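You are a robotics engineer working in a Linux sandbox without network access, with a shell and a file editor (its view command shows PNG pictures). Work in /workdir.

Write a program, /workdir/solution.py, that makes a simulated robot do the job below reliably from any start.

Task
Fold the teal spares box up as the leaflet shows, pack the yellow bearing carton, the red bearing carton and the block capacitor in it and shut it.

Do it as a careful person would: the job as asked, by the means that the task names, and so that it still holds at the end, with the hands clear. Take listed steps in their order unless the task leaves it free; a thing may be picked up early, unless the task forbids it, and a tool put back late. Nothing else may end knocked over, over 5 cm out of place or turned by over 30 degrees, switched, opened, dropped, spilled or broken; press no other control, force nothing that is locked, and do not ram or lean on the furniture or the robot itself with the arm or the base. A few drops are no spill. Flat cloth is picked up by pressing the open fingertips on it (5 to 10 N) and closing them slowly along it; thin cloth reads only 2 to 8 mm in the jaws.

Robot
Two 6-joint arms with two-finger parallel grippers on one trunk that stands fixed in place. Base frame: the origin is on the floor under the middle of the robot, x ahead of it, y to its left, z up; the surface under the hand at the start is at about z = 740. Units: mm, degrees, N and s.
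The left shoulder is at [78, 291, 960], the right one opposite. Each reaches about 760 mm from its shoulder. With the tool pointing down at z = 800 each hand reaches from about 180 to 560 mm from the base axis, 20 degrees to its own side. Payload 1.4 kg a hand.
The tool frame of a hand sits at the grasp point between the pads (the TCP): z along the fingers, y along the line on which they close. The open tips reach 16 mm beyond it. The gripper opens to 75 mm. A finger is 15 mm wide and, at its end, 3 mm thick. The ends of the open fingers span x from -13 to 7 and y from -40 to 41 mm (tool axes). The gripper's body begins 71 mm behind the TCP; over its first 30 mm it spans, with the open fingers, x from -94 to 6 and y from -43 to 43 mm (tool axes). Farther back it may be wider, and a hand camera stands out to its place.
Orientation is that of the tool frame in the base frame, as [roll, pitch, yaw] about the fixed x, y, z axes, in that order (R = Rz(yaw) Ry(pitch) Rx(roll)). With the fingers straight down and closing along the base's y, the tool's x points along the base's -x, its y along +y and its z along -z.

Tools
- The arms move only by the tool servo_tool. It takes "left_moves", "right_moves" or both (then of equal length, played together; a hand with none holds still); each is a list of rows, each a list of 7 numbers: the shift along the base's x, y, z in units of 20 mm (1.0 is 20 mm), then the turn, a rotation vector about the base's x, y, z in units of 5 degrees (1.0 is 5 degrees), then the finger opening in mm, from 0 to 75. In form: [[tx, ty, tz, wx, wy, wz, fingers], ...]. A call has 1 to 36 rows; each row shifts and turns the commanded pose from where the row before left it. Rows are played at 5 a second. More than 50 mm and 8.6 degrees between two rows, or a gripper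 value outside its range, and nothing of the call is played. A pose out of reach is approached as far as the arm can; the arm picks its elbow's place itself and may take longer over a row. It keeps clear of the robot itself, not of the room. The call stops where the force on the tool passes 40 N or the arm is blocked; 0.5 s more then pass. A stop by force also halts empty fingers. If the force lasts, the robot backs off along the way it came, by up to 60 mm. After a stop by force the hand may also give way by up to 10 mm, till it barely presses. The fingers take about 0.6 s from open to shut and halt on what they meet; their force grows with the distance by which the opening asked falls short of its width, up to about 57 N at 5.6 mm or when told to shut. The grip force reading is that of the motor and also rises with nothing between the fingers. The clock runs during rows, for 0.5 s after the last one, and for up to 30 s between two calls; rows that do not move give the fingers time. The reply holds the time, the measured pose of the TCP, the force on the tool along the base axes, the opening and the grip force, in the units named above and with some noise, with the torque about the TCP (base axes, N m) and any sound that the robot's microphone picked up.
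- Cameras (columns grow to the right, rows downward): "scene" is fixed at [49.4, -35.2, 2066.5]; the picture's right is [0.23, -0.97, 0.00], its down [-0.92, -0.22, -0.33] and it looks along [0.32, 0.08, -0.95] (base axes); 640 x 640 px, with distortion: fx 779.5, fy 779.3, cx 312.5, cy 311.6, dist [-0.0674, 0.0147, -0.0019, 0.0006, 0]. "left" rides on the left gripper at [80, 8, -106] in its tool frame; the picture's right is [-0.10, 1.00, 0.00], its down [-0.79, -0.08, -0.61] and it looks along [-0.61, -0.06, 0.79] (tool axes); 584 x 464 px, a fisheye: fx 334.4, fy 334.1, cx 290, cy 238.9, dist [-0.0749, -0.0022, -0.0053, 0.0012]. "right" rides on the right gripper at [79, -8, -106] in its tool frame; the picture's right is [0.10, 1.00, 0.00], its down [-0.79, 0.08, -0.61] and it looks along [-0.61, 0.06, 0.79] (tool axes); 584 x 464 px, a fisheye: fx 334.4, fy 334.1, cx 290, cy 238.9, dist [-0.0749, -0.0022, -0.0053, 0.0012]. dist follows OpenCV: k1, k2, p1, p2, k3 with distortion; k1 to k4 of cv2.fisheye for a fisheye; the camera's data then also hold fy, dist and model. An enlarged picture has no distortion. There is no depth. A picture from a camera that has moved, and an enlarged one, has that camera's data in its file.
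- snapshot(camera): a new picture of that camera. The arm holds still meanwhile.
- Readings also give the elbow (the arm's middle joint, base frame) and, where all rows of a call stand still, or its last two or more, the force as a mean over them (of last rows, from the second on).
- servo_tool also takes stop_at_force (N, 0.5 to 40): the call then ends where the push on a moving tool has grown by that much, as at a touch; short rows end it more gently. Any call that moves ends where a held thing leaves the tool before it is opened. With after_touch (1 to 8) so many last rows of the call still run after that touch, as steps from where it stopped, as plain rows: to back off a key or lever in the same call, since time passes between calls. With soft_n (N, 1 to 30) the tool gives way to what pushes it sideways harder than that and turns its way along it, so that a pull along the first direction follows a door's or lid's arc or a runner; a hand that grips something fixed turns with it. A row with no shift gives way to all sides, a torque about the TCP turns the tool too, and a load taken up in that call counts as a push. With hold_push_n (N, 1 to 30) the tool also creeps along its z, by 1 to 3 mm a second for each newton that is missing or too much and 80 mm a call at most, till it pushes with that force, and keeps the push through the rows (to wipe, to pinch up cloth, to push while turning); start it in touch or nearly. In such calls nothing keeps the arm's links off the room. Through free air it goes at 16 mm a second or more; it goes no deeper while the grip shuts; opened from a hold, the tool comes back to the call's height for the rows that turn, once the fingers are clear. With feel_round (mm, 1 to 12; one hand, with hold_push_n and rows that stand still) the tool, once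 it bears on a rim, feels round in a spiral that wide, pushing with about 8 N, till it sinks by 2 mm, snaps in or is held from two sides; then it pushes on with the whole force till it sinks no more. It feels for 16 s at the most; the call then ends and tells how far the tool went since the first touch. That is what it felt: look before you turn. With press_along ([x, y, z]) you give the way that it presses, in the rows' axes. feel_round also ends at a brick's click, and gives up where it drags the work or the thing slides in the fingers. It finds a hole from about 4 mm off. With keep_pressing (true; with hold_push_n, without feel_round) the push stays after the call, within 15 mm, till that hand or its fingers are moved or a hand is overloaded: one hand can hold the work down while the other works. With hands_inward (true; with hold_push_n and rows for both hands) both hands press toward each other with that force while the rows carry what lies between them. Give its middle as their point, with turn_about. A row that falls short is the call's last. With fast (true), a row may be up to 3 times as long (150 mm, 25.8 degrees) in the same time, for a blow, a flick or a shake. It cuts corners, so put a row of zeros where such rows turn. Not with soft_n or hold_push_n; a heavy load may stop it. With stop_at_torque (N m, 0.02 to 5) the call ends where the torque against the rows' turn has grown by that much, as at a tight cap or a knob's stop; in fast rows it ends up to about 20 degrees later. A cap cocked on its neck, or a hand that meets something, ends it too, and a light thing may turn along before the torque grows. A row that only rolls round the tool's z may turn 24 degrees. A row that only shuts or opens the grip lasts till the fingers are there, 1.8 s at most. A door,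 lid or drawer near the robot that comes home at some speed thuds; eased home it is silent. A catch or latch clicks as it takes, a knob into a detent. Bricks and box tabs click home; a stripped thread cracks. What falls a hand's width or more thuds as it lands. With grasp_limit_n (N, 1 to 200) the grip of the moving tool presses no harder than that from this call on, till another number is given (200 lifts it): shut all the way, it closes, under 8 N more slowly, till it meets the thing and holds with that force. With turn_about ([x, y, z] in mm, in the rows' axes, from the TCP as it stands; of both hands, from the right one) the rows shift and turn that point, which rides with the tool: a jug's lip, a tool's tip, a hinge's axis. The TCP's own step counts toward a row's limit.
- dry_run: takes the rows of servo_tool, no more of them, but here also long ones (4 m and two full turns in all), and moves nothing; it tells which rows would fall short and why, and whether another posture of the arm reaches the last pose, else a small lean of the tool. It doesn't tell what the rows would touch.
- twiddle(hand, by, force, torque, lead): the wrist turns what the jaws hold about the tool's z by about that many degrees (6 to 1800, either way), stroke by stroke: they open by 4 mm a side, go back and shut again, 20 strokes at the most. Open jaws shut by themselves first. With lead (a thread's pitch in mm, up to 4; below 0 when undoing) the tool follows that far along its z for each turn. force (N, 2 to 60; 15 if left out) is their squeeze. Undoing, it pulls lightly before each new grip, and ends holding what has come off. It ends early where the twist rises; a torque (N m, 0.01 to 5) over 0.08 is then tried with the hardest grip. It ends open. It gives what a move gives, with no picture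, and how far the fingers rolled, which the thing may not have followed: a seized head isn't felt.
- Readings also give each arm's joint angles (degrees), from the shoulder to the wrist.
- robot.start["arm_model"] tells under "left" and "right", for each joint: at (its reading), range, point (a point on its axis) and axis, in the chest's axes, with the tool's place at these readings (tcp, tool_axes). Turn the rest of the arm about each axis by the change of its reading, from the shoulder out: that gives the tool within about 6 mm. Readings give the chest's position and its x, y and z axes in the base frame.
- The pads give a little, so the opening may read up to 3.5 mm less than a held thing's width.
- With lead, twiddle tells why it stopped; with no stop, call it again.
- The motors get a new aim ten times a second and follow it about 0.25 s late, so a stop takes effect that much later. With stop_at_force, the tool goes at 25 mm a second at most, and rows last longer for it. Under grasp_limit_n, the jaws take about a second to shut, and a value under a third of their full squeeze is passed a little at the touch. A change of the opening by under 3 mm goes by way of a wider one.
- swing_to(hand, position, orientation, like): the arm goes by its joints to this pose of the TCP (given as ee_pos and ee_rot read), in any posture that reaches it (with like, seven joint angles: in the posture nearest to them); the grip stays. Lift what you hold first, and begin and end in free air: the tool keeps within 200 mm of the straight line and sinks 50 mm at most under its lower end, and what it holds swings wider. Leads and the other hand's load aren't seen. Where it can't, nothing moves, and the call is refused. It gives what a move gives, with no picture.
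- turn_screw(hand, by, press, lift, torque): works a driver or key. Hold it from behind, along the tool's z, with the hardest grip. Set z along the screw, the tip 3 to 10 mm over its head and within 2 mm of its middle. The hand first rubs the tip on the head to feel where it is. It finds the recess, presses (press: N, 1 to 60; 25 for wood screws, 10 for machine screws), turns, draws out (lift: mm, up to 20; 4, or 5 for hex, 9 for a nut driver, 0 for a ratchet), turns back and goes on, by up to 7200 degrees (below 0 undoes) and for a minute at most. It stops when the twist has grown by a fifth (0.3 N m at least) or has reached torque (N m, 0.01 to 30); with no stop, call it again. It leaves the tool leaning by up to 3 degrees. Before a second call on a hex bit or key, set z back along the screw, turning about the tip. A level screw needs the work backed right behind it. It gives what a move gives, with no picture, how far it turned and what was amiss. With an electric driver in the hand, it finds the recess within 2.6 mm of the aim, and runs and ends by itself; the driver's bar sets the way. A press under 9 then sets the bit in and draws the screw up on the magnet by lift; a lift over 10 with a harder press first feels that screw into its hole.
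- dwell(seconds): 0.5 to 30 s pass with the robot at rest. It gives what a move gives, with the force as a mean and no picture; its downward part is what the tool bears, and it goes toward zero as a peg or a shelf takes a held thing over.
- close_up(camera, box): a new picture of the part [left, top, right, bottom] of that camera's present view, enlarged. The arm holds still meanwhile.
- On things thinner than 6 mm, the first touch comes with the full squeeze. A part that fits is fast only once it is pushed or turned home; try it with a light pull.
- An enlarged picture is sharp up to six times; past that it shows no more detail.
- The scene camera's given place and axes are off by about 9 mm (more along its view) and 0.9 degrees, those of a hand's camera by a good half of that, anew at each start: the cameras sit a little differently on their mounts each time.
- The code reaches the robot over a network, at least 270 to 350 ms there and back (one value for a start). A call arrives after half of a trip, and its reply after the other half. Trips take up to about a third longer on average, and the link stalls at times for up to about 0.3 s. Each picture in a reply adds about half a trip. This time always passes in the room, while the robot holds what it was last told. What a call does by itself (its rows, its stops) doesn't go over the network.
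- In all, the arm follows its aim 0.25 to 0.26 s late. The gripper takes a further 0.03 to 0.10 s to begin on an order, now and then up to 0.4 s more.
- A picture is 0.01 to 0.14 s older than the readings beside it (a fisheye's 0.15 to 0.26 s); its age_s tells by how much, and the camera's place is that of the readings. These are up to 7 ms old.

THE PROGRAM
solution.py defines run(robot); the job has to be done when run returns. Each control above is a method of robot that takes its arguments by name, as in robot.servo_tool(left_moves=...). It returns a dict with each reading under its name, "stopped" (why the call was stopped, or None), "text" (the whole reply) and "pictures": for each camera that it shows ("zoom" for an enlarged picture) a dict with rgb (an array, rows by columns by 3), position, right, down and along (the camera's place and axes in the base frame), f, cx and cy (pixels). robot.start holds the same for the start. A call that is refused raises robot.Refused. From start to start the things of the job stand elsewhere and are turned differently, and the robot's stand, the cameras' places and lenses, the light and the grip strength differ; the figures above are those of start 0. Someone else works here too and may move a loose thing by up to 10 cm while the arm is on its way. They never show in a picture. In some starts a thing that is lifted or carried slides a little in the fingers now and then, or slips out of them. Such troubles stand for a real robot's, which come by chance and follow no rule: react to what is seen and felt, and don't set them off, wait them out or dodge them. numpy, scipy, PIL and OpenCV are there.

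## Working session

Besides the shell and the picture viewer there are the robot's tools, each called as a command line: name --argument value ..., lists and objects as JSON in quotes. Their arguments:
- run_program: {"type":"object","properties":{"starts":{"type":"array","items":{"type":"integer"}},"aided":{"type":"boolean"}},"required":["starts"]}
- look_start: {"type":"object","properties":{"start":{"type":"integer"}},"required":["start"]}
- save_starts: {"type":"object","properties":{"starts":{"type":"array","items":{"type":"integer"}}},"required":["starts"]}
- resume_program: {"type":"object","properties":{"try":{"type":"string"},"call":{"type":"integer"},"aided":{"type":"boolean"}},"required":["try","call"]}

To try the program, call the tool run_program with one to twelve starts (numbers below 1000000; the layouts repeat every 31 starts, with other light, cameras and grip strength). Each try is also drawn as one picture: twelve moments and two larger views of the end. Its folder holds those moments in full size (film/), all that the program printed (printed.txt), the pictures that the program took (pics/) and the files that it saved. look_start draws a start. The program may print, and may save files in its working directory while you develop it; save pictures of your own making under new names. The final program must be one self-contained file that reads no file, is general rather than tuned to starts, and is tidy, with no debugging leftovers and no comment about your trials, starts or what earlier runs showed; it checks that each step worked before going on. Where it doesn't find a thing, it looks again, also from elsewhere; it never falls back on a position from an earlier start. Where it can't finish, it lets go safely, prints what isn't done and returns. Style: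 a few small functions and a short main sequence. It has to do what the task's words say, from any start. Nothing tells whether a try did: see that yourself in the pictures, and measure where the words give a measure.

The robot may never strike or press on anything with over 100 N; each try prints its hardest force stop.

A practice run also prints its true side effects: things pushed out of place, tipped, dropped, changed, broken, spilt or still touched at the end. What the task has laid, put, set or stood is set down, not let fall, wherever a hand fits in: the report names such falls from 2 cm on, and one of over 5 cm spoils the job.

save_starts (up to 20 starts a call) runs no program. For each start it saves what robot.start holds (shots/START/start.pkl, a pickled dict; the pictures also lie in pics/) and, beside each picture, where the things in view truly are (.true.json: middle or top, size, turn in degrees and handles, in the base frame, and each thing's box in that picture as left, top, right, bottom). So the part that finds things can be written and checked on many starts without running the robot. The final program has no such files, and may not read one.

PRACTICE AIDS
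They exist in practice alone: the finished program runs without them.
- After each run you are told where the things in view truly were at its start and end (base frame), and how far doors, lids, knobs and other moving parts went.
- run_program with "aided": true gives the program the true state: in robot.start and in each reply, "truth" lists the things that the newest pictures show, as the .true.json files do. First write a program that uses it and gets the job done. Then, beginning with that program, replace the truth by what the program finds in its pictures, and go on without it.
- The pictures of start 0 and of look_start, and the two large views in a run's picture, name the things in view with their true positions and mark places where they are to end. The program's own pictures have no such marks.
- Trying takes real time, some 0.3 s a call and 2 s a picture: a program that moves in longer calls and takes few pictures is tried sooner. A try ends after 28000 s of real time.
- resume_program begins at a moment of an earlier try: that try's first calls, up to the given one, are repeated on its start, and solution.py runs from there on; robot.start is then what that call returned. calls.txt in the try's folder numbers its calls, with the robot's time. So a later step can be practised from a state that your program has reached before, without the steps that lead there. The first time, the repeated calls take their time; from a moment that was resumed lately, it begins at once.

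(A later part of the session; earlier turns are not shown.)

```bash
cd /workdir && cat src/d_fold.py; cat solution.py; cat spy.py
```

```text
# ---------------------------------------------------------------- folding

def crease_moment(angle):
    """N mm for each mm of a crease's length, while it is bent for the first time."""
    return np.interp(angle, [0, 10, 28, 60, 90, 180], [0, 1.1, 2.05, 1.65, 1.3, 1.15])


def along_and_normal(angle):
    return heading(angle)[:2], heading(angle + 90)[:2]


class Section:
    """A hand that works across one crease, in the upright plane through a point of it."""

    def __init__(self, cell, name, hand, camera, pitch, lean=4.0):
        self.cell, self.name, self.hand, self.arm = cell, name, hand, cell.arms[hand]
        panel = PANELS[name]
        self.camera, self.pitch, self.lean, self.out = panel.out + camera, pitch, lean, panel.out
        self.hinge = np.array([*panel.hinge, 0.0])
        self.outer = np.sign(aim((0, 0, 0), self.camera)[:3, 1] @ heading(self.out))
        outline = np.array(panel.outline) - panel.hinge
        self.length, self.span = (outline @ heading(self.out)[:2]).max(), np.ptp(outline @ heading(self.out + 90)[:2])

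    def finger(self, side, spot, lean, width, force=(0, 0), opening=None):
        """The way point with the outer (1) or inner (-1) finger's end at a spot (outward, up), leaning outward."""
        plane = np.stack([heading(self.out), UP], 1)
        pose = aim(self.hinge + plane @ spot, self.camera, self.pitch, lean, self.out)
        return self.cell.way(pose, width if opening is None else opening, plane @ force, side * self.outer * width / 2)

    def poker(self, spot, force=(0, 0)):
        """The way point with the shut fingers' end at a spot."""
        return self.finger(0, spot, self.lean, 0, force)

    def spot(self, side=0):
        """Where the outer (1) or inner (-1) finger's end is now."""
        end = carry(np.linalg.inv(self.cell.box.frame) @ self.arm.pose, (0, side * self.outer * self.arm.width / 2, 0))
        return np.array([(end - self.hinge) @ heading(self.out), end[2]])

    def pushing(self, angle, share=1.0):
        """The way point that bends the panel at an angle: on its edge up to upright, then on its back."""
        along, normal = along_and_normal(angle)
        radius = self.length - np.interp(angle, [75, 100], [0, 11])
        contact = [0, CARD / 2] + radius * along - CARD / 2 * normal
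        spot = contact + np.interp(angle, [75, 100], [1, 0]) * np.array([3.5, -5]) - np.interp(angle, [75, 100], [0, 2.5]) * normal
        dip = np.interp(angle, [8, 20, 30, 60, 85, 100, 150, 180], [-8, 0, 6, 12, 30, 35, 72, 90])
        force = crease_moment(max(angle, 22)) * self.span / radius / np.sin(np.radians(max(angle, 22) - dip))
        return self.poker(spot, -share * force * heading(dip)[:2])

    def move(self, ways, **how):
        self.cell.move({self.hand: ways}, **how)


def nip_start(work):
    return work.finger(-1, (-22, 62), 2, min(work.length + 27, OPEN))


def nip(work):
    """Press the blank down with one finger and lift a panel's edge with the other, till it stays a little raised."""
    inner, width = (-22, CARD), min(work.length + 27, OPEN)
    level = np.degrees(CARD / width) + 0.4
    rest = work.finger(-1, inner, level, width)._replace(push=np.r_[-10 * UP, 0, 0, 0])
    press_down(work.cell, {work.hand: rest})
    work.move([work.finger(-1, inner, level, work.length + 22, opening=0)._replace(push=rest.push)], wait=4, grip=5)
    width = work.length + 20
    work.move([work.finger(-1, inner, lean, width, (0, -25), 0) for lean in (level, 0, -4, -8, -12, -15, -18)], grip=15)
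    work.move([work.finger(-1, inner, -18, width, (0, -force), OPEN) for force in (15, 5, 1)]
              + [work.finger(-1, (-22, 40), -8, width, opening=OPEN)], step=13)


def push_start(work):
    return work.poker((work.length + 11, 62))


def push_over(cell, works, goal):
    """Push raised edges toward their creases till the panels stand, then bend each far over so that it stays up."""
    def together(ways, **how):
        cell.move({work.hand: ways(work) for work in works}, **how)

    press_down(cell, {work.hand: work.poker((work.length + 11, 0), (0, -2)) for work in works})
    together(lambda work: [work.poker((work.length + 3, 0.5), (-force, -1.5)) for force in (0.5, 3, 6)], step=3)
    for part in np.split(np.r_[8, 8:40:4, 40:101:7.5], 3):  #dbg
        together(lambda work: [work.pushing(angle) for angle in part])  #dbg
    #together(lambda work: [work.pushing(angle) for angle in np.r_[8, 8:40:4, 40:101:7.5]])
    for work in works:
        work.move([work.pushing(angle) for angle in np.linspace(100, goal, 10)], wait=1)
        for share in (1.8, 2.6, 3.4):
            far, high = work.spot() - [0, CARD / 2]
            reached = np.degrees(np.arctan2(high, far) + np.arcsin(3.9 / max(np.hypot(far, high), 4))) % 360
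            cell.robot.say("swept", work.spot(), reached, share)  #dbg
            if reached > goal - 4:
                break
            work.move([work.pushing(goal, share)], wait=1)
        work.move([work.pushing(angle, 0.3) for angle in np.linspace(goal, 100, 6)], step=10)
    together(lambda work: [work.pushing(100, 0), work.poker((22, 40)), work.poker((25, 70))], step=12)
    for work in works:
        cell.box.expect_angle(work.name, 0.61 * goal - 10)


def holding(cell, hold, force=0.0):
    spot, *posture = hold
    return cell.way(aim((*spot, CARD), *posture), 0, (0, 0, -force))


def raise_pair(cell, jobs, goal):
    """Stand two opposite panels up; each hand bears the push of the other."""
    works = [Section(cell, *job, 16.0) for job in jobs]
    for work, other in (works, works[::-1]):
        cell.travel(**{work.hand: nip_start(work), other.hand: other.poker((other.length + 50, 85))})
        cell.look(work.hand)
        nip(work)
    cell.travel(**{work.hand: push_start(work) for work in works})
    for work in works:
        cell.look(work.hand)
    push_over(cell, works, goal)


def take_hold(cell, hand, start, hold, force):
    """Bring one hand to the start of its work, and hold the blank down with the other."""
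    other = HANDS[hand == "left"]
    cell.travel(**{hand: start, other: raised(holding(cell, hold), 62)})
    cell.look(other)
    press_down(cell, {other: holding(cell, hold, force)})
    cell.look(hand)
    return other


def raise_flap(cell, job, hold, goal):
    work = Section(cell, *job)
    cell.travel(**{work.hand: nip_start(work), HANDS[work.hand == "left"]: HOMES[HANDS[work.hand == "left"]]})
    cell.look(work.hand)
    nip(work)
    other = take_hold(cell, work.hand, push_start(work), hold, 24)
    push_over(cell, [work], goal)
    let_go(cell, [other], 62)


def turn_ear(cell, name, hand, flip, hold, start=30, goal=145):
    """Clamp an ear from above and turn it in, far past square."""
    panel = PANELS[name]
    sense = -np.sign(panel.hinge[0] * panel.hinge[1])
    corner = np.array([panel.hinge[0], 76.5 * np.sign(panel.hinge[1]), 0])

    def clamping(angle, width, rise=0.0):
        toward = panel.out + sense * angle
        return cell.way(aim(corner + 36 * heading(toward) + (29 + rise) * UP, toward + flip), width)

    def astride(rise):
        flat = corner + 36 * heading(panel.out) + (0, 38 * np.sign(panel.hinge[1]), CARD / 2)
        ear = carry(panel_poses(cell.box.shape)[NAMES.index(name)], flat)
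        way = clamping(start, 54, rise)
        across = way.pose[:3, 1]
        return way._replace(pose=shift(across * (across @ (ear - way.pose[:3, 3]))) @ way.pose)

    other = take_hold(cell, hand, astride(45), hold, 10)
    cell.move({hand: [astride(22), astride(0)]}, step=9, wait=1)
    cell.move({hand: [clamping(start, 0)]}, wait=3, grip=30)
    cell.move({hand: [clamping(angle, 0, 1.5) for angle in np.linspace(start, goal, 24)]}, wait=2, grip=30)
    cell.robot.say("ear max")  #dbg
    cell.move({hand: [clamping(angle, 0) for angle in np.linspace(goal, 88, 10)]}, grip=30)
    cell.move({hand: [clamping(88, 30), clamping(88, 30), clamping(88, 30, 45)]}, step=14)
    cell.box.expect_angle(name, 82)
    let_go(cell, [other], 62)


def lift_strip(work, length, goal, width, lean=18):
    """Get the outer finger under the end of a row of panels, and sweep it up about the first crease."""
    def sweeping(angle, force, preload=0.0):
        along, normal = along_and_normal(angle)
        spot = length * along - np.interp(angle, [0, 25, 70], [2, 6, 18]) * heading(90 - lean)[:2]
        return work.finger(1, spot + CARD / 2 * ([0, 1] - normal), lean, width, force * normal - preload * along)

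    press_down(work.cell, {work.hand: work.finger(1, (length + 7, 0.5), lean, width, (0, -2.5))})
    work.move([work.finger(1, (length, 1), lean, width, force) for force in ((-1, -2), (-4, -2), (-6, -1))], step=3)
    for part in np.array_split(np.r_[1:10:2, 12:goal:5], 4):
        work.move([sweeping(angle, crease_moment(0.75 * angle) * work.span / length, np.interp(angle, [0, 20, 45], [6, 5, 0]))
                   for angle in part], step=10)


def roll_front(work):
    """Push the strip up and over the ears with the inner finger, then squeeze the two walls together."""
    def rolling(angle, force):
        along, normal = along_and_normal(90 + angle)
        spot = (-3.4, 49.5) + 34 * along - 4.8 * normal
        width = 3 * round(np.interp(angle, [90, 150], [46, 30]) / 3)
        return work.finger(-1, spot, np.interp(angle, [100, 150], [20, 6]), width, force * (normal - 0.4 * along))

    work.move([work.finger(-1, (85, 105), 20, 45), work.finger(-1, (85, 62), 20, 45)], step=12)
    work.move([work.finger(-1, spot, 20, 45, (-force, 0)) for spot, force in
               (((62, 64), 0), ((40, 74), 1), ((18, 81), 2), ((4, 82), 2.5))], step=9)
    work.cell.robot.say("upright", work.spot(-1))  #dbg
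    for part in np.split(np.linspace(10, 150, 15), 5):
        work.move([rolling(angle, np.interp(angle, [0, 50, 140], [2.5, 7, 5])) for angle in part], step=8)
        work.cell.robot.say("roll", part[-1], work.spot(-1))  #dbg
    work.cell.robot.film()  #dbg
    work.move([work.finger(0, (-3.4 - 0.2 * opening, 18), 0, opening) for opening in (24, 16)], wait=1)
    work.move([work.finger(0, (-3.4, 18), 0, 0)], wait=4, grip=40)
    work.move([work.finger(0, (-3.4, height), 0, 30) for height in (18, 18, 18, 75)], step=14)


def fold_front(cell, job, hold):
    work = Section(cell, *job)
    other = take_hold(cell, work.hand, work.finger(1, (108, 62), 18, 28), hold, 24)
    lift_strip(work, 101.5, 100, 28)
    work.move([work.finger(1, spot, 18, 28) for spot in ((20, 82), (60, 66), (85, 70), (100, 105))], step=14)
    roll_front(work)
    for name in ("front wall", "wall top", "inner wall"):
        cell.box.expect_angle(name, 90, 3)
    let_go(cell, [other], 62)


def shut_lid(cell, job, hold):
    work, clamp = Section(cell, *job), Section(cell, "front wall", *hold)

    def closing(angle, force):
        along, normal = along_and_normal(90 + angle)
        return work.finger(1, (0, 49.5) + 112 * along - 3 * normal, 18, 60, force * (normal - 0.6 * along))

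    cell.travel(**{work.hand: work.finger(1, (188, 70), 18, 60), clamp.hand: clamp.finger(0, (-3.4, 75), 0, 36)})
    cell.look(clamp.hand)
    clamp.move([clamp.finger(0, (-3.4, 24), 0, 36)], step=10)
    clamp.move([clamp.finger(0, (-3.4, 24), 0, 0, (0, -4))], wait=3)
    cell.look(work.hand)
    lift_strip(work, 181, 90, 60)
    work.move([closing(angle, 2) for angle in (0, 7, 14, 20)], step=8)
    clamp.move([clamp.finger(0, spot, 0, 36) for spot in ((-3.4, 24), (-3.4, 24), (-3.4, 24), (5, 60), (110, 70))], step=14)
    for part in np.split(np.linspace(25, 92, 12), 4):
        work.move([closing(angle, 3) for angle in part], step=8)
import sys; sys.path.insert(0,'/workdir')
from spy import *
def run(robot):
    s,c=begin(robot); V=start_no()//31
    R=np.arange(0,125,3.)
    def chk(h,*names): s.film(); c.look(h,[(n,R) for n in names])
    def single(n,h,k,p,hold,g): return (n.replace(' ','_'),lambda:(raise_flap(c,(n,h,k,p),hold,g),chk(h,n)))
    def ear(n,h,fl,hold): return (n.replace(' ','_'),lambda:(turn_ear(c,n,h,fl,hold),chk(h,n)))
    def sl(n,*p): return (n,lambda:slide(c,np.array(p,float)))
    B=sl('B',365,30,-82)
    ears=[ear('left front ear','left',0,((160,0),-150,0,0,0)),ear('right front ear','left',180,((220,0),-150,0,0,0)),
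          ear('left back ear','right',0,((-150,0),-90,0,0,0)),ear('right back ear','right',180,((-150,0),-90,0,12,180))]
    front=('front',lambda:(fold_front(c,('front wall','left',90,0),((40,0),-150,0,22,-30)),s.film()))
    lid=[single('flap','right',-90,0,((140,0),-60,0,22,180),178),single('left wing','right',90,-30,((200,-30),120,0,22,180),178),single('right wing','right',-90,-30,((200,30),-90,0,30,180),178)]
    shut=('shut',lambda:(shut_lid(c,('back wall','right',-90,30),('left',90,-15)),s.film()))
    seq=[('find',lambda:find_box(c))]
    if V==0: seq+=[sl('A',380,-50,-40),('sides',lambda:(raise_pair(c,[('left side','left',90,15),('right side','right',-90,-15)],145),chk('left','left side','right side'))),B]+ears
    if V==1: seq+=[sl('C',365,30,-60),single('right side','right',-90,-30,((0,105),-120,0,0,0),145),single('left side','left',90,30,((0,-40),-180,0,30,0),145)]
    if V==2: seq+=[B]+lid+[front]
    steps(s,seq)
"""dev harness: logs, checkpoints"""
import sys,os,re,pickle,time,copy; sys.path.insert(0,'/workdir')
import numpy as np
from core import *
import core
np.set_printoptions(precision=1,suppress=True,linewidth=220)
def start_no(): return int(re.search(r'start(\d+)',os.getcwd()).group(1))
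def short(n): return ''.join(w[0] for w in n.split()) if ' ' in n else n
def f(a,p=1): return '['+' '.join(f'{x:.{p}f}' for x in a)+']'
class Spy:
    def __init__(s,robot,n=0):
        s.r=robot; s.start=robot.start; s.n=n; s.out=open('out.txt','w'); s.last=robot.start; s.looks=[]; s.moves=[]; s.truth={}; s.t=0; s.cell=None
    def __getattr__(s,k):
        fn=getattr(s.r,k)
        def call(**kw):
            r=fn(**kw); s.n+=1; s.last=r; s.t=r.get('time',s.t)
            for t in r.get('truth',[]): s.truth[t['name']+str(t.get('size',[''])[0] if 'carton' in t['name'] else '')]=t
            return r
        return call
    def ang(s):
        o=''
        for t in s.last.get('truth',[]):
            if t['name']=='teal spares box': o=f"box({t['centre'][0]:.0f},{t['centre'][1]:.0f},{t['centre'][2]-741:.0f},{wrap(t['yaw']+90):.0f},t{t['tilt']}) "+o
            if 'now' in t and abs(t['now'])>1.5: o+=f"{short(t['name'][16:])}={t['now']:.0f} "
        return o
    def say(s,*a): print(f'{s.n} {s.t:.0f}s',*[f(x) if isinstance(x,np.ndarray) else f'{x:.1f}' if isinstance(x,float) else x for x in a],file=s.out,flush=True)
    def played(s,cell,routes,done):
        o=''; B=np.linalg.inv(cell.box.frame)
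        for h in routes:
            a=cell.arms[h]; p=(B@a.pose)[:3,3]; o+=f" {h[0]}{f(p,0)}"+(f" e{f(p-(B@a.way.pose)[:3,3],0)}" if done else '')+f" w{a.width:.0f}"+(f" F{f(B[:3,:3]@a.way.push[:3],0)}" if a.way.push.any() else '')
            if done: s.moves.append((s.n,h,a.joints,a.wanted,a.slack.copy(),0,a.way.push,a.adrift,s.last[h+'_ft_force']))
        snd=[l for l in s.last['text'].splitlines() if re.search('sound|click|thud|short|heard',l,re.I)]
        s.say('  .'+o,s.ang(),(s.last['stopped'] or '')[:150],' '.join(snd)[:200])
    def looking(s,cell,hand,view):
        a=cell.arms[hand]; s.looks.append(dict(n=s.n,hand=hand,state=cell.box.state.copy(),cover=cell.box.cover.copy(),mount=a.mount,lens=a.lens,truth=copy.deepcopy(s.truth)))
    def looked(s,cell,hand,view,tag):
        b=cell.box; s.say('look',hand[0],tag,b.last[0],b.last[1],f(b.shape[:3]),'off',f(cell.arms[hand].offsets),' '.join(f'{short(n)}={b.angle(n):.0f}' for n in NAMES[1:] if abs(b.angle(n))>2))
    def film(s,r=190,p=(0,0,20)):
        sc=s.scene; q=carry(s.cell.box.frame,p); c=project(sc,camera_pose(sc),q); k=r*sc['f']/np.linalg.norm(q-sc['position'])
        s.close_up(camera='scene',box=[int(x) for x in np.clip([c[0]-k,c[1]-k,c[0]+k,c[1]+k],0,639)]); s.say('film')
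    def check(s,name):
        c=s.cell; r=c.robot; c.robot=None; pickle.dump((s.n,c,s.scene),open(f'ck_{name}.pkl','wb')); c.robot=r; s.say('=====',name); s.dump()
    def dump(s): pickle.dump((s.looks,s.moves),open('log.pkl','wb'))
def begin(robot,ck=None):
    s=Spy(robot)
    if ck:
        s.n,cell,s.scene=pickle.load(open(ck,'rb')); cell.robot=s; b=cell.box; b.shape=b.state[12:]
        for i,a in enumerate(cell.arms.values()): a.offsets=b.state[6*i:6*i+6]
    else: cell=Cell(s); s.scene={k:v for k,v in robot.start['pictures']['scene'].items() if k!='rgb'}
    s.cell=cell
    return s,cell
def steps(s,seq,after=None):
    import traceback
    names=[n for n,_ in seq]
    try:
        for n,fn in seq[names.index(after)+1 if after else 0:]: fn(); s.check(n)
    except Exception: s.say('EXC',traceback.format_exc()[-700:])
    s.dump()
```

```bash
cd /workdir && ls runs | tail -20 && cat tmp/opt5.py tmp/q2.py tmp/fake.py && ls start0/pics
```

```text
014_start13
014_start44
014_start75
015_start13
016_start13
016_start44
017_start13
017_start44
018_start13
018_start44
018_start75
019_start20
019_start51
020_start113
020_start20
020_start53
020_start82
021_start20
021_start51
021_start82
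from fake import *
from functools import lru_cache
H0=((0,0),0,0,0,0)
def worker(fn,hand,*a,angles={}):
    """worker poses, pushes and a mask of rows in which the holder is down"""
    P,F=record(fn,*a,angles=angles,every=4); k=HANDS.index(hand)
    return (P,F),np.abs(F[:,1-k,2])>1
UPS={'left side':80,'right side':80}
def options(op):
    o=[]
    for h in HANDS:
        if 'ear' in op: o+=[((h,f),worker(turn_ear,h,op,h,f,H0,angles=UPS)) for f in (0,180)]
        elif op=='front wall': o+=[((h,k,p),worker(fold_front,h,(op,h,k,p),H0)) for k in (90,-90) for p in (-30,-15,0,15,30)]
        else: o+=[((h,k,p),worker(raise_flap,h,(op,h,k,p),H0,145 if 'side' in op else 178)) for k in (90,-90) for p in (-30,-15,0,15,30)]
    return o
SPOTS={'left side':[(0,-60),(0,-30),(0,-105)],'right side':[(0,60),(0,30),(0,105)],'left wing':[(200,-55),(200,-30)],'right wing':[(200,55),(200,30)],'flap':[(140,0),(160,0)],'front wall':[(20,0),(40,0)],
 'left front ear':[(160,0),(220,0),(95,0),(-150,0)],'right front ear':[(160,0),(220,0),(95,0)],'left back ear':[(-150,0),(220,0),(-95,0),(-40,0)],'right back ear':[(-150,0),(220,0),(-95,0),(-40,0)]}
@lru_cache(None)
def holders(op):
    L=[(s,c,0,l,t) for s in SPOTS[op] for c in range(-180,180,30) for l,t in [(0,0)]+[(l,t) for l in (12,22,30) for t in range(-180,180,30)]]
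    return L,np.array([aim((*s,CARD),*p) for s,*p in L])
def hold_ok(op,place,h):
    L,P=holders(op); q=solve(h,on_table(place)@P); F=np.tile([0,0,-(10 if 'ear' in op else 24),0,0,0.],(len(q),1))
    Q=np.stack([q,q+give(h,q,F),solve(h,shift(UP*62)@on_table(place)@P)],1)
    jm=np.minimum(Q-JOINT_RANGE[:,0],JOINT_RANGE[:,1]-Q).min((1,2)); b=balls(h,Q); r=BALLS[:,4]
    body=np.maximum(b[...,0]-r-165,b[...,2]-r-885).min((1,2)); leaf=np.maximum(570+.3*(b[...,2]-740)-b[...,0]-r,-30-b[...,1]-r)[:,0].min(1)
    s=np.minimum(np.minimum(2*jm,body),1.5*leaf); lean=np.array([l[3] for l in L]); keep=np.nonzero(s>12)[0]
    return keep,b[keep],np.minimum(s[keep],40),lean[keep]
OPT={}
def best(op,place):
    if op not in OPT: OPT[op]=options(op)
    out=(-99,); hk={}
    for o,(rec,down) in OPT[op]:
        h=o[0]; k=HANDS.index(h); q=postures(rec,place,k); s=single(h,q); s0=min(2*s[0],s[1],1.5*s[2])
        if s0<max(out[0],0): out=max(out,(min(s0,-1),o)); continue
        oh=HANDS[1-k]
        if oh not in hk: hk[oh]=hold_ok(op,place,oh)
        keep,b,sh,lean=hk[oh]
        if not len(keep): continue
        wb=balls(h,q[np.r_[down,down]][::2]); r=BALLS[:,4]; W=wb.reshape(-1,3); wr=np.tile(r,len(wb))
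        B=b.reshape(-1,3); d=np.sqrt(np.maximum((B**2).sum(1)[:,None]+(W**2).sum(1)-2*B@W.T,0))-wr
        cl=(d.min(1).reshape(len(keep),3,-1)-r).min((1,2))
        t=np.minimum(np.minimum(cl,sh),s0)-.25*lean-.15*abs(o[2] if len(o)>2 else 0); i=t.argmax()
        out=max(out,(round(t[i]),o,holders(op)[0][keep[i]],[round(x) for x in (*s,sh[i],cl[i])]),key=lambda x:x[0])
    return out
@lru_cache(None)
def pairs(a,b,goal):
    opts=[(k,p) for k in (90,-90) for p in (-30,-15,0,15,30)]
    return opts,{o1+o2:record(raise_pair,[(a,'left',*o1),(b,'right',*o2)],goal,every=5) for o1 in opts for o2 in opts}
@lru_cache(None)
def shuts():
    opts=[(k,p) for k in (90,-90) for p in (-30,-15,0,15,30)]
    return opts,{o1+o2:record(shut_lid,('back wall','right',*o2),('left',*o1),every=4) for o1 in opts for o2 in opts}
def pair(op,pl):
    opts,R=shuts() if op=='shut' else pairs('left '+op,'right '+op,145 if op=='side' else 178)
    sl={o:single('left',postures(R[o+opts[0]],pl,0)) for o in opts}; sr={o:single('right',postures(R[opts[0]+o],pl,1)) for o in opts}
    c=[(-1,)]
    for o1,o2 in itertools.product(opts,opts):
        if min(sl[o1])<0 or min(sr[o2])<0: continue
        m=margins(R[o1+o2],pl); c.append((round(min(score(m),40)-.15*(abs(o1[1])+abs(o2[1]))),o1+o2,m))
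    return max(c,key=lambda x:x[0])
def any_op(op,pl): return pair(op,pl) if op in('side','wing','shut') else best(op,pl)
OPS=('side','left front ear','right front ear','left back ear','right back ear','front wall','wing','left wing','right wing','flap','shut')
if __name__=='__main__':
    res={}
    for u in eval(sys.argv[1]):
      for x in (300,330,360,390,420):
        for y in (-80,-40,0,40,80,130,180):
            res[x,y,u]=[any_op(op,(x,y,u))[0] for op in OPS]
    pickle.dump(res,open(sys.argv[2],'wb'))
from opt5 import *
pl=eval(sys.argv[1])
for op in sys.argv[2].split(','): print(op,any_op(op,pl))
import sys,pickle,itertools; sys.path.insert(0,'/workdir')
from core import *
import core
np.set_printoptions(precision=0,suppress=True,linewidth=200)
ST=pickle.load(open('/workdir/shots/0/start.pkl','rb'))
class Null:
    start=ST
    def __getattr__(s,k): return lambda *a,**k:None
class FArm:
    def __init__(s,n): s.name=n; s.way=Way(np.eye(4),0); s.adrift=False; s.grip=20
    pose=property(lambda s:s.way.pose); width=property(lambda s:s.way.width)
class Fake(Cell):
    """records both hands' ways in the box frame (box at the origin)"""
    def __init__(s,angles={}):
        super().__init__(Null()); s.arms={h:FArm(h) for h in HANDS}; s.both=[]
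        for n,a in angles.items(): s.box.expect_angle(n,a)
    def play(s,routes,grip=200):
        for ways in side_by_side(routes):
            for h,w in ways.items(): s.arms[h].way=w
            s.both.append([a.way for a in s.arms.values()])
    def travel(s,**g): s.play({h:[w] for h,w in g.items()})
    def look(s,*a,**k): pass
def record(fn,*args,angles={},every=3):
    c=Fake(angles); fn(c,*args); b=c.both[::every]+c.both[-1:]
    return np.array([[shift(-UP*TABLE)@w.pose for w in x] for x in b]),np.array([[w.push for w in x] for x in b])
def postures(rec,place,k):
    P,F=rec; T=on_table(place); h=HANDS[k]; q=solve(h,T@P[:,k]); f=(F[:,k].reshape(-1,2,3)@T[:3,:3].T).reshape(-1,6)
    return np.concatenate([q,q+give(h,q,f)])
def single(h,q):
    """joint margin (deg), room margin (mm)"""
    jm=np.minimum(q-JOINT_RANGE[:,0],JOINT_RANGE[:,1]-q).min(); b=balls(h,q); r=BALLS[:,4]
    body=np.maximum(b[...,0]-r-165,b[...,2]-r-885).min()
    leaf=np.maximum(570+.3*(b[...,2]-740)-b[...,0]-r,-30-b[...,1]-r)[:len(q)//2].min()
    return jm,body,leaf
def margins(rec,place):
    q=[postures(rec,place,k) for k in (0,1)]; s=[single(h,x) for h,x in zip(HANDS,q)]
    return np.array([s[0][0],s[1][0],min(s[0][1],s[1][1]),min(s[0][2],s[1][2]),clearance(*q).min()])
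SC=np.array([2,2,1,1.5,1])
def score(m): return (m*SC).min()
000_left.json
000_left.png
000_right.json
000_right.png
000_scene.json
000_scene.png
```

```bash
cd /workdir && cat runs/021_start20/out.txt | cut -c1-220 | head -150
```

```text
3 6s   . l[0 0 55] e[0 0 0] w75 r[223 104 144] e[3 -0 -1] w75 box(403,-59,0,-131,t0)   
4 6s mount left [0.5 -0.7 1.1] (0, 0)
5 6s look l first 150 0 [407.3 -62.5 -131.3] off [-0.1 0.0 -0.3 -0.9 -0.4 0.1] 
6 11s   . r[1 -1 55] e[1 -1 0] w75 l[-214 -291 143] e[0 -0 -2] w75 box(403,-59,0,-131,t0)   
7 11s mount right [-3.2 -1.4 -0.0] (0, 0)
8 11s look r first 113 0 [395.9 -71.5 -134.2] off [-2.8 -0.4 0.8 3.5 -0.6 -1.9] 
8 11s ===== find
9 18s   . l[-150 -1 43] e[0 -1 1] w0 r[96 0 41] e[1 0 -2] w0 box(403,-59,0,-131,t0)   
10 18s look l  81 0 [395.0 -70.8 -133.2] off [-1.8 -0.7 0.9 -1.4 -0.4 0.3] 
11 18s look r  148 0 [396.5 -71.1 -132.9] off [-2.5 -0.1 0.3 3.7 -0.7 -3.0] 
12 21s   . l[-150 -1 12] e[0 -1 1] w0 r[95 -0 11] e[0 -0 -1] w0 box(403,-59,0,-131,t0)   
13 23s   . l[-151 -1 4] e[-1 -1 1] w0 F[0 0 -10] r[96 0 3] e[1 0 0] w0 F[0 0 -10] box(403,-59,0,-131,t0)   
14 30s   . l[-17 -169 3] e[-2 4 0] w0 F[0 0 -10] r[3 67 2] e[-1 -3 -0] w0 F[0 0 -10] box(392,-37,0,-66,t0)   
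15 32s   . l[-17 -169 43] e[-0 -0 -0] w0 r[2 66 43] e[-1 -1 -0] w0 box(392,-37,1,-66,t0)   
16 32s look l lost 49 136 [381.3 -51.7 -47.4] off [-1.7 -0.6 0.8 -1.4 -0.4 0.1] 
16 32s look l  186 3 [387.9 -50.5 -68.1] off [-1.9 -0.2 -0.5 -0.8 -0.4 0.1] 
17 38s   . l[-150 45 42] e[-0 -0 -1] w0 r[227 0 43] e[2 0 -0] w0 box(392,-37,1,-66,t0)   
18 38s look l  125 0 [387.8 -49.5 -68.1] off [-1.9 -0.4 -0.1 -1.1 -0.3 0.1] 
19 38s look r  93 0 [385.1 -51.2 -68.4] off [-2.6 -0.6 1.1 3.5 -0.9 -2.4] 
20 41s   . l[-151 46 12] e[-1 1 -0] w0 r[226 0 11] e[1 0 -0] w0 box(392,-37,1,-66,t0)   
21 43s   . l[-151 45 3] e[-1 0 1] w0 F[0 0 -10] r[226 -0 2] e[1 -0 -0] w0 F[0 0 -10] box(392,-37,1,-66,t0)   
22 46s   . l[-154 -35 4] e[3 1 1] w0 F[0 0 -10] r[194 102 4] e[-1 -1 1] w0 F[0 0 -10] box(384,-35,1,-45,t0)   
23 48s   . l[-153 -35 43] e[0 -0 1] w0 r[193 102 43] e[-1 0 0] w0 box(384,-35,1,-45,t0)   
24 48s look l  184 1 [375.5 -50.4 -48.1] off [-2.2 -0.5 0.2 -1.3 -0.3 0.3] 
25 52s   . l[-150 44 43] e[-0 -1 -0] w0 r[226 -0 44] e[1 -0 1] w0 box(384,-35,1,-45,t0)   
26 52s look l  195 0 [375.9 -50.0 -48.1] off [-2.3 -0.6 0.2 -1.3 -0.3 0.3] 
27 52s look r  93 0 [378.0 -49.4 -47.8] off [-2.5 -0.6 1.1 3.7 -0.8 -2.4] 
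28 56s   . l[-151 45 12] e[-1 -0 0] w0 r[226 -1 11] e[1 -1 -0] w0 box(384,-35,1,-45,t0)   
29 58s   . l[-152 46 3] e[-2 1 1] w0 F[0 0 -10] r[225 -0 2] e[0 -0 -1] w0 F[0 0 -10] box(384,-35,1,-45,t0)   
30 60s   . l[-153 27 4] e[-0 2 1] w0 F[0 0 -10] r[225 32 3] e[1 1 1] w0 F[0 0 -10] box(386,-37,1,-39,t0)   
31 62s   . l[-153 28 43] e[0 1 1] w0 r[225 32 43] e[-1 -0 -0] w0 box(385,-37,1,-39,t0)   
32 62s look l  177 0 [379.0 -50.6 -41.4] off [-2.1 -0.5 0.1 -1.3 -0.3 0.3] 
32 62s ===== A
33 66s   . l[-0 92 61] e[-0 0 1] w75 r[-0 -175 85] e[-0 -1 -0] w0 box(385,-37,1,-39,t0)   
34 66s look l  151 0 [378.7 -50.0 -41.3] off [-2.2 -0.4 0.3 -1.3 -0.4 0.2] 
35 70s   . l[-0 93 11] e[-0 1 1] w75 box(385,-37,1,-39,t0)   
36 72s   . l[-2 93 3] e[-2 1 2] w75 F[0 0 -10] box(385,-37,0,-39,t0)   
37 74s   . l[-1 92 3] e[-1 2 2] w68 F[0 0 -10] box(387,-34,0,-39,t0)   
38 77s   . l[-4 88 12] e[-4 1 -1] w63 F[0 0 -25] box(387,-34,0,-39,t0) ls=28   
39 79s   . l[0 88 45] e[0 0 0] w74 box(387,-35,1,-39,t0) ls=9   
40 82s   . r[0 -93 60] e[0 -1 -1] w75 l[-0 176 86] e[-0 2 1] w0 box(387,-35,1,-39,t0) ls=9   
41 82s look r  117 1 [374.1 -49.6 -42.0] off [-2.5 -0.5 1.2 4.0 -0.4 -2.0] 
42 85s   . r[-1 -93 10] e[-1 -1 -0] w75 box(387,-35,1,-39,t0) ls=9   
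43 87s   . r[1 -95 2] e[1 -3 1] w75 F[0 0 -10] box(387,-35,1,-39,t0) ls=9   
44 89s   . r[-0 -95 2] e[-0 -5 1] w64 F[0 0 -10] box(385,-36,0,-39,t0) ls=9   
45 92s   . r[0 -92 12] e[0 -5 -2] w60 F[0 0 -25] box(385,-37,0,-39,t0) rs=26 ls=9   
46 94s   . r[-0 -89 44] e[-0 -1 -1] w75 box(386,-35,1,-39,t0) rs=7 ls=9   
47 97s   . l[1 136 64] e[1 1 2] w0 r[0 -136 62] e[0 -0 -0] w0 box(386,-35,1,-39,t0) ls=9 rs=7   
48 97s look l  127 4 [375.1 -51.2 -42.1] off [-2.4 -0.3 0.3 -1.5 -0.5 0.9] 
49 97s look r  130 2 [377.4 -49.4 -42.1] off [-2.5 -0.9 1.2 3.9 -0.3 -2.2] 
50 102s   . l[-0 135 9] e[-0 -0 0] w0 r[-0 -137 9] e[-0 -1 -0] w0 box(386,-35,1,-39,t0) ls=9 rs=7   
51 104s   . l[0 135 1] e[0 -0 1] w0 F[0 0 -2] r[-1 -137 3] e[-1 -1 3] w0 F[0 0 -2] box(386,-35,1,-39,t0) ls=9 rs=7   
52 106s   . l[-0 124 2] e[-0 -4 2] w0 F[-0 -6 -2] r[2 -125 4] e[2 3 4] w0 F[0 6 -2] box(386,-35,0,-39,t0) ls=8 rs=6   
53 108s   . l[-2 119 15] e[-2 -5 1] w0 F[-0 -14 -1] r[5 -118 18] e[5 6 4] w0 F[0 14 -1] box(388,-34,0,-38,t0) ls=24 rs=22   
54 110s   . l[-7 113 27] e[-7 5 -8] w0 F[-0 -7 -1] r[3 -111 34] e[3 -2 -1] w0 F[0 7 -1] box(384,-33,0,-37,t0) ls=40 rs=46   
55 114s   . l[-3 77 36] e[-3 4 -2] w0 F[-0 -4 -3] r[2 -80 34] e[2 -7 -4] w0 F[0 4 -3] box(384,-36,0,-37,t0) rs=90 ls=88   
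56 117s   . l[-4 67 22] e[-4 19 -4] w0 F[-0 -2 -4] box(384,-36,0,-37,t0) ls=115 rs=90   
56 117s swept [-9.3 21.9] 124.3 1.8
57 118s   . l[-4 62 18] e[-4 13 -8] w0 F[-0 -3 -8] box(384,-36,0,-37,t0) ls=134 rs=90   
57 118s swept [-14.9 17.5] 142.9 2.6
58 120s   . l[-2 79 35] e[-2 5 -3] w0 F[-0 -1 -1] box(392,-29,1,-36,t0) rs=83 ls=107   
59 123s   . r[3 -62 17] e[3 -13 -9] w0 F[0 2 -4] box(397,-21,0,-35,t0) rs=89 ls=121   
59 123s swept [-15.0 16.7] 144.6 1.8
60 125s   . r[2 -77 35] e[2 -3 -4] w0 F[0 1 -1] box(393,-25,5,-35,t3) rs=72 ls=116   
61 128s   . l[0 102 70] e[0 0 -0] w0 r[1 -102 70] e[1 -0 0] w0 box(387,-30,1,-37,t0) ls=70 rs=51   
62 128s film
63 128s look l  134 1 [376.6 -46.8 -40.4] off [-2.9 -0.6 0.7 -1.4 -0.6 0.9] ls=69 rs=40
63 128s ===== sides
64 134s   . l[-151 45 42] e[-1 0 -0] w0 r[226 1 44] e[1 1 2] w0 box(387,-30,1,-37,t0) ls=70   
65 134s look l  155 2 [375.8 -48.3 -40.3] off [-2.8 -0.6 -0.0 -1.0 -0.5 0.8] ls=69 rs=47
66 134s look r  87 0 [381.4 -46.1 -38.7] off [-2.4 -0.3 0.6 4.3 -0.3 -2.5] ls=70 rs=47
67 137s   . l[-150 46 12] e[-0 1 0] w0 r[227 -0 13] e[2 -0 1] w0 box(387,-30,1,-37,t0) ls=70   
68 139s   . l[-151 46 4] e[-1 1 1] w0 F[0 0 -10] r[225 -1 2] e[-0 -1 -0] w0 F[0 0 -10] box(387,-30,1,-37,t0) ls=70   
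69 144s   . l[-135 186 4] e[4 1 1] w0 F[0 0 -10] r[103 -105 3] e[-0 0 0] w0 F[0 0 -10] box(375,39,1,-76,t0) ls=69   
70 146s   . l[-133 185 43] e[2 -1 -0] w0 r[102 -104 44] e[-1 1 1] w0 box(375,39,1,-76,t0) ls=69   
71 146s look l  81 0 [371.4 26.9 -78.8] off [-2.3 -0.5 -0.3 -1.0 -0.3 0.6] ls=68 rs=48
72 150s   . l[-150 47 42] e[0 2 -1] w0 r[225 1 42] e[0 1 -0] w0 box(375,39,1,-76,t0) ls=69   
73 150s look l  80 1 [371.5 25.9 -78.8] off [-2.1 -0.5 -0.2 -1.1 -0.3 0.6] ls=68 rs=48
74 150s look r  99 1 [371.0 26.0 -78.2] off [-2.5 -0.3 0.4 4.2 -0.7 -2.5] ls=69 rs=52
75 153s   . l[-150 46 11] e[-0 1 -0] w0 r[225 -0 12] e[0 -0 -0] w0 box(375,39,1,-76,t0) ls=69   
76 155s   . l[-150 45 4] e[-0 -0 1] w0 F[0 0 -10] r[226 1 3] e[1 1 -0] w0 F[0 0 -10] box(375,39,1,-76,t0) ls=69   
77 158s   . l[-153 50 4] e[-1 0 2] w0 F[0 0 -10] r[219 -18 4] e[-0 2 1] w0 F[0 0 -10] box(370,42,1,-79,t0) ls=69   
78 160s   . l[-152 52 42] e[1 2 -0] w0 r[219 -16 43] e[-0 1 0] w0 box(370,42,1,-79,t0) ls=69   
79 160s look l  79 1 [367.9 30.3 -81.4] off [-2.0 -0.5 -0.1 -1.2 -0.1 0.5] ls=68 rs=52
79 160s ===== B
80 166s   . l[-114 86 71] e[0 1 -3] w54 r[161 -1 64] e[1 -1 -1] w0 box(370,42,1,-79,t0) ls=69   
81 166s look r  116 0 [366.2 29.5 -81.3] off [-2.6 -0.2 0.4 4.0 -0.7 -2.4] ls=69 rs=52
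82 168s   . r[160 0 11] e[0 0 -1] w0 box(370,42,1,-79,t0)   
83 171s   . r[161 -0 2] e[1 -0 -1] w0 F[0 0 -10] box(370,42,1,-79,t0)   
84 171s look l  155 5 [366.3 29.4 -81.5] off [-2.0 -0.4 -0.0 -1.2 -0.1 0.4] ls=69 rs=49
85 174s   . l[-115 86 29] e[-0 2 -0] w54 box(370,42,1,-79,t0)   
86 177s   . l[-102 60 30] e[-3 1 1] w2 box(372,43,2,-79,t1) lfe=30 ls=89   
87 183s   . l[-37 56 28] e[2 0 -3] w2 box(372,43,1,-79,t0) lfe=144 ls=89   
87 183s ear max
88 186s   . l[-71 39 28] e[-2 -2 -1] w2 box(372,43,1,-79,t0) lfe=88 ls=88   
89 188s   . l[-68 42 73] e[1 1 -1] w30 box(372,43,0,-79,t0) lfe=77 ls=69   
90 190s   . r[160 1 65] e[-0 0 -0] w0 box(372,43,1,-79,t0) lfe=77 ls=69   
91 190s film
92 190s look l  105 1 [367.2 29.3 -82.0] off [-2.0 -0.4 0.1 -1.2 -0.1 0.4] ls=68 lfe=77 rs=50
92 190s ===== left_front_ear
93 196s   . l[-120 -93 72] e[-1 0 -2] w54 r[222 -0 65] e[2 -0 0] w0 box(372,43,1,-79,t0) rs=50   
94 196s look r  96 0 [367.9 28.3 -81.8] off [-2.5 -0.3 0.5 4.1 -0.7 -2.4] ls=69 lfe=77 rs=49
95 198s   . r[222 -0 11] e[2 -0 -0] w0 box(372,43,1,-79,t0) rs=50   
96 201s   . r[222 -0 2] e[2 -0 -0] w0 F[0 0 -10] box(372,43,1,-79,t0) rs=50   
97 201s look l  91 0 [369.2 26.8 -82.0] off [-2.2 -0.2 -0.4 -1.1 -0.3 0.2] ls=68 lfe=77 rs=51
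98 204s   . l[-119 -91 28] e[-0 1 -1] w54 box(372,43,1,-79,t0) rs=50   
99 207s   . l[-106 -61 27] e[-6 -2 -2] w2 box(367,42,3,-78,t2) rfe=31 rs=90 lfe=76 bw=2   
100 213s   . l[-34 -52 27] e[4 4 -4] w2 box(373,44,3,-80,t0) rfe=144 lid=2 rs=88 lfe=76 bw=-2   
100 213s ear max
101 216s   . l[-72 -32 28] e[-2 9 -1] w2 box(372,44,2,-79,t1) rfe=89 rs=88 lfe=76   
102 218s   . l[-72 -37 73] e[-3 3 -1] w30 box(372,44,1,-79,t0) rfe=76 lfe=76 rs=52   
103 220s   . r[222 1 65] e[1 1 0] w0 box(372,44,1,-79,t0) rfe=76 lfe=76 rs=52   
104 220s film
105 220s look l  165 3 [368.8 27.5 -81.9] off [-2.4 -0.1 -0.6 -0.9 -0.3 0.2] ls=68 lfe=77 rs=53 rfe=76
105 220s ===== right_front_ear
106 229s   . r[116 86 74] e[2 1 -0] w54 l[-151 0 62] e[-1 0 -2] w0 box(372,44,1,-79,t0) lfe=76 rfe=76 ls=69 rs=52   
107 229s look l  155 5 [368.9 28.6 -82.0] off [-2.4 -0.2 -0.6 -0.8 -0.2 0.2] ls=68 lfe=76 rs=53 rfe=76
108 232s   . l[-151 -1 10] e[-1 -1 -2] w0 box(372,44,1,-79,t0) lfe=76 rfe=76 ls=69 rs=52   
109 234s   . l[-151 0 3] e[-1 0 1] w0 F[0 0 -10] box(372,44,1,-79,t0) lfe=76 rfe=76 ls=69 rs=52   
110 234s look r  119 1 [370.5 32.7 -81.8] off [-2.9 0.2 0.2 4.0 -0.6 -2.8] ls=69 lfe=76 rs=52 rfe=76
111 237s   . r[116 85 28] e[2 1 -1] w54 box(372,44,1,-79,t0) lfe=76 rfe=76 ls=69 rs=52   
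112 240s   . r[104 57 29] e[5 -1 0] w2 box(374,44,1,-79,t1) lbe=31 lfe=76 rfe=76 ls=89   
113 246s   . r[35 55 27] e[-3 -1 -3] w2 box(374,44,1,-79,t0) lbe=145 ls=90 lfe=76 rfe=76 rs=52   
113 246s ear max
114 249s   . r[70 37 28] e[1 -4 -1] w2 box(374,44,1,-79,t0) lbe=89 ls=89 lfe=76 rfe=76   
115 251s   . r[68 43 74] e[-2 2 0] w30 box(374,44,1,-79,t0) lbe=77 lfe=76 rfe=76 ls=70   
116 254s   . l[-150 0 64] e[-1 0 -0] w0 box(374,44,1,-79,t0) lbe=77 lfe=76 ls=70 rfe=76   
117 254s film
118 254s look r  137 2 [371.8 32.8 -81.1] off [-2.8 0.1 0.3 4.0 -0.7 -2.7] ls=69 lfe=77 lbe=76 rs=52 rfe=75
118 254s ===== left_back_ear
119 259s   . r[120 -90 74] e[1 2 -0] w54 l[-149 -0 63] e[1 -0 -2] w0 box(374,44,1,-79,t0) lfe=76 rfe=76 rs=52 lbe=77   
120 259s look l  183 3 [372.9 31.3 -80.9] off [-1.9 -0.2 -0.4 -0.9 -0.1 0.4] ls=69 lfe=76 lbe=77 rs=52 rfe=76
121 262s   . l[-150 -0 11] e[-0 -0 -1] w0 box(374,44,1,-79,t0) lfe=76 rfe=76 rs=52 lbe=77   
122 264s   . l[-151 -0 3] e[-1 -0 0] w0 F[0 0 -10] box(374,44,1,-79,t0) lfe=76 rfe=76 rs=52 lbe=77   
123 264s look r  115 1 [373.4 31.9 -81.0] off [-2.8 0.0 -0.0 4.0 -0.6 -2.9] ls=69 lfe=76 lbe=77 rs=53 rfe=76
124 267s   . r[119 -90 29] e[1 1 -0] w54 box(374,44,1,-79,t0) lfe=76 rfe=76 rs=52 lbe=77   
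125 270s   . r[107 -59 29] e[7 -0 0] w2 box(371,43,2,-80,t1) rbe=31 rfe=76 lfe=76 rs=89 lbe=77   
126 276s   . r[28 -50 30] e[-11 6 -0] w2 box(373,43,2,-79,t1) iw=2 rbe=144 rs=88 fw=-4 rfe=76 lfe=76 lbe=77 ls=70   
126 276s ear max
127 279s   . r[69 -30 29] e[-0 10 0] w2 box(373,43,1,-79,t0) rbe=88 rs=88 lbe=77 rfe=76 lfe=76 ls=70   
128 281s   . r[72 -38 74] e[2 3 0] w30 box(373,43,1,-79,t0) rbe=76 lfe=76 rfe=76 lbe=77 rs=52 ls=70   
129 284s   . l[-146 0 65] e[3 1 1] w0 box(373,43,1,-79,t0) rbe=76 lfe=76 lbe=77 rs=52 rfe=76 ls=70   
130 284s film
131 284s look r  216 1 [372.6 31.3 -81.2] off [-2.9 0.2 -0.0 3.9 -0.4 -3.0] ls=69 lfe=77 lbe=77 rs=53 rfe=76 rbe=76
131 284s ===== right_back_ear
```

View /workdir/start0/pics/000_scene.png

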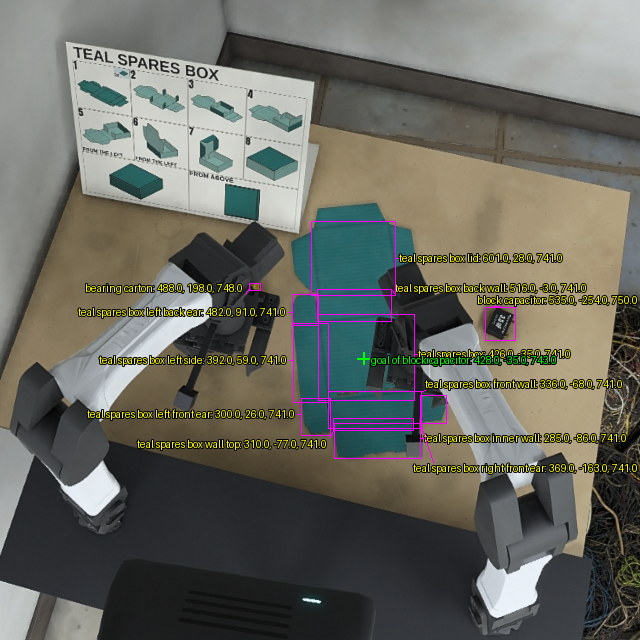

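```bash
cd /workdir && sed -n '/===== B/,$p' runs/021_start82/out.txt | cut -c1-200 | head -60; ls runs/021_start82 runs/021_start82/film | head -40
```

```text
24 44s ===== B
25 48s   . r[264 2 60] e[-0 2 -1] w67 l[-263 -7 146] e[2 1 1] w75 box(370,42,1,-81,t0)   
26 48s look r  142 0 [368.3 28.0 -83.4] off [-3.0 -0.2 0.4 3.8 -1.3 -3.1] 
27 51s   . r[264 1 11] e[0 1 1] w67 box(370,42,1,-81,t0)   
28 53s   . r[264 -1 1] e[-1 -1 -0] w67 F[0 0 -10] box(370,42,1,-81,t0)   
29 55s   . r[262 -1 1] e[0 -1 -0] w60 F[0 0 -10] box(370,40,1,-81,t0)   
30 58s   . r[260 -1 9] e[0 -1 -3] w55 F[0 0 -25] box(370,40,1,-81,t0) lf=31   
31 60s   . r[261 -1 44] e[1 -1 -0] w75 box(369,43,1,-81,t0) lf=10   
32 64s   . r[304 -1 62] e[0 -1 0] w0 l[142 -1 67] e[2 -1 2] w0 box(369,43,1,-81,t0) lf=10   
33 64s look l  133 0 [365.7 29.5 -83.8] off [-2.2 0.0 -0.5 -0.6 -0.9 0.5] 
34 67s   . l[141 -0 12] e[1 -0 0] w0 box(369,43,1,-81,t0) lf=10   
35 69s   . l[134 -3 -1] e[-6 -3 -4] w0 F[0 0 -24] box(369,43,1,-81,t0) lf=10   
36 69s look r  120 4 [366.8 31.9 -83.5] off [-2.6 -0.5 0.5 4.1 -1.3 -2.7] 
37 72s   . r[305 -2 9] e[1 -2 -0] w0 box(369,43,1,-81,t0) lf=10   
38 74s   . r[305 -2 2] e[1 -2 2] w0 F[0 0 -2] box(369,43,1,-81,t0) lf=10   
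39 76s   . r[291 -1 3] e[-5 -1 2] w0 F[-6 0 -2] box(369,43,1,-81,t0) lf=10   
40 78s   . r[284 -1 15] e[-10 -1 4] w0 F[-16 0 -1] box(369,43,1,-81,t0) lf=28   
41 80s   . r[274 -1 31] e[-7 -1 2] w0 F[-8 0 -2] box(369,43,1,-81,t0) lf=58   
42 82s   . r[244 -0 29] e[-7 -0 -2] w0 F[-5 0 -4] box(369,43,1,-81,t0) lf=109   
43 86s   . r[228 -0 8] e[4 -0 2] w0 F[-0 -0 -5] box(369,43,1,-81,t0) lf=172   
43 86s swept [-24.9 7.9] 174.0 1.8
44 87s   . r[228 -1 7] e[5 -1 1] w0 F[-0 -0 -9] box(369,43,1,-81,t0) lf=172   
44 87s swept [-24.5 7.0] 175.9 2.6
45 89s   . r[246 1 30] e[-5 1 -1] w0 F[-2 0 -1] box(369,43,1,-81,t0) lf=113   
46 91s   . r[277 -1 71] e[-0 -1 1] w0 box(369,43,1,-81,t0) lf=97   
47 94s   . l[133 -5 66] e[-1 -1 1] w0 box(369,44,1,-81,t0) lf=97   
48 94s film
49 94s look r  170 0 [366.2 31.2 -83.6] off [-2.6 -0.2 0.4 3.9 -1.2 -2.7] flap=95
49 94s ===== flap
50 102s   . r[200 83 61] e[0 -0 0] w66 l[-263 -6 146] e[-2 1 1] w75 box(369,44,1,-81,t0) lf=97   
51 102s look r  127 2 [366.3 30.4 -83.2] off [-2.6 -0.2 0.2 3.8 -1.1 -2.8] flap=97
52 105s   . r[196 88 29] e[-4 5 19] w66 box(372,41,1,-80,t0) lf=109   
53 107s   . r[196 83 4] e[-4 -1 3] w66 F[0 0 -10] box(369,15,1,-79,t0) lf=159   
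54 109s   . r[196 83 4] e[-4 2 3] w61 F[0 0 -10] box(370,14,1,-79,t0) lf=159   
55 112s   . r[197 73 8] e[-3 -5 -4] w42 F[0 0 -25] box(370,14,1,-79,t0) lf=164   
56 114s   . r[198 81 47] e[-2 2 3] w75 box(366,15,1,-81,t0) lf=98   
57 121s   . r[198 123 62] e[-2 1 -0] w0 l[200 -29 66] e[0 1 1] w0 box(366,15,1,-81,t0) lf=97   
58 121s look l lost 22 60 [366.3 30.4 -83.2] off [-1.9 0.0 -0.5 -0.6 -0.9 0.4] flap=97
58 121s look l  92 0 [361.0 1.8 -83.1] off [-1.9 0.2 -0.3 -0.6 -0.6 0.3] flap=99
59 125s   . l[199 -30 11] e[-1 -0 -1] w0 box(366,15,1,-81,t0) lf=97   
60 128s   . l[204 -26 6] e[4 4 4] w0 F[0 0 -24] box(367,14,1,-81,t0) lf=97  stopped in row 8 (left hand): the arm was blocked (hand on something outside); the commanded pose is now the measured one 
60 128s EXC sed(way, 0), way._replace(push=way.push / 6), way] for hand, way in goals.items()}, step=3.5)
    ~~~~~~~~~^^^^^^^^^^^^^^^^^^^^^^^^^^^^^^^^^^^^^^^^^^^^^^^^^^^^^^^^^^^^^^^^^^^^^^^^^^^^^^^^^^^^^^^^^^^^^^^^^^^^^^^^^
  File "/workdir/core.py", line 618, in move
    self.play({hand: ways[1:] + ways[-1:] * wait for hand, ways in routes.items()}, grip)
    ~~~~~~~~~^^^^^^^^^^^^^^^^^^^^^^^^^^^^^^^^^^^^^^^^^^^^^^^^^^^^^^^^^^^^^^^^^^^^^^^^^^^^
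  File "/workdir/core.py", line 605, in play
    raise Trouble("a move was stopped: " + reply["stopped"])
core.Trouble: a move was stopped: stopped in row 8 (left hand): the arm was blocked (hand on something outside); the commanded pose is now the measured one

runs/021_start82:
calls.txt
ck_B.pkl
ck_find.pkl
ck_flap.pkl
film
film.png
log.pkl
out.txt
pics
printed.txt
solution.py

runs/021_start82/film:
00_0s.png
01_11s.png
02_23s.png
03_28s.png
04_41s.png
05_55s.png
06_70s.png
07_83s.png
08_95s.png
09_102s.png
10_121s.png
11_128s.png
```

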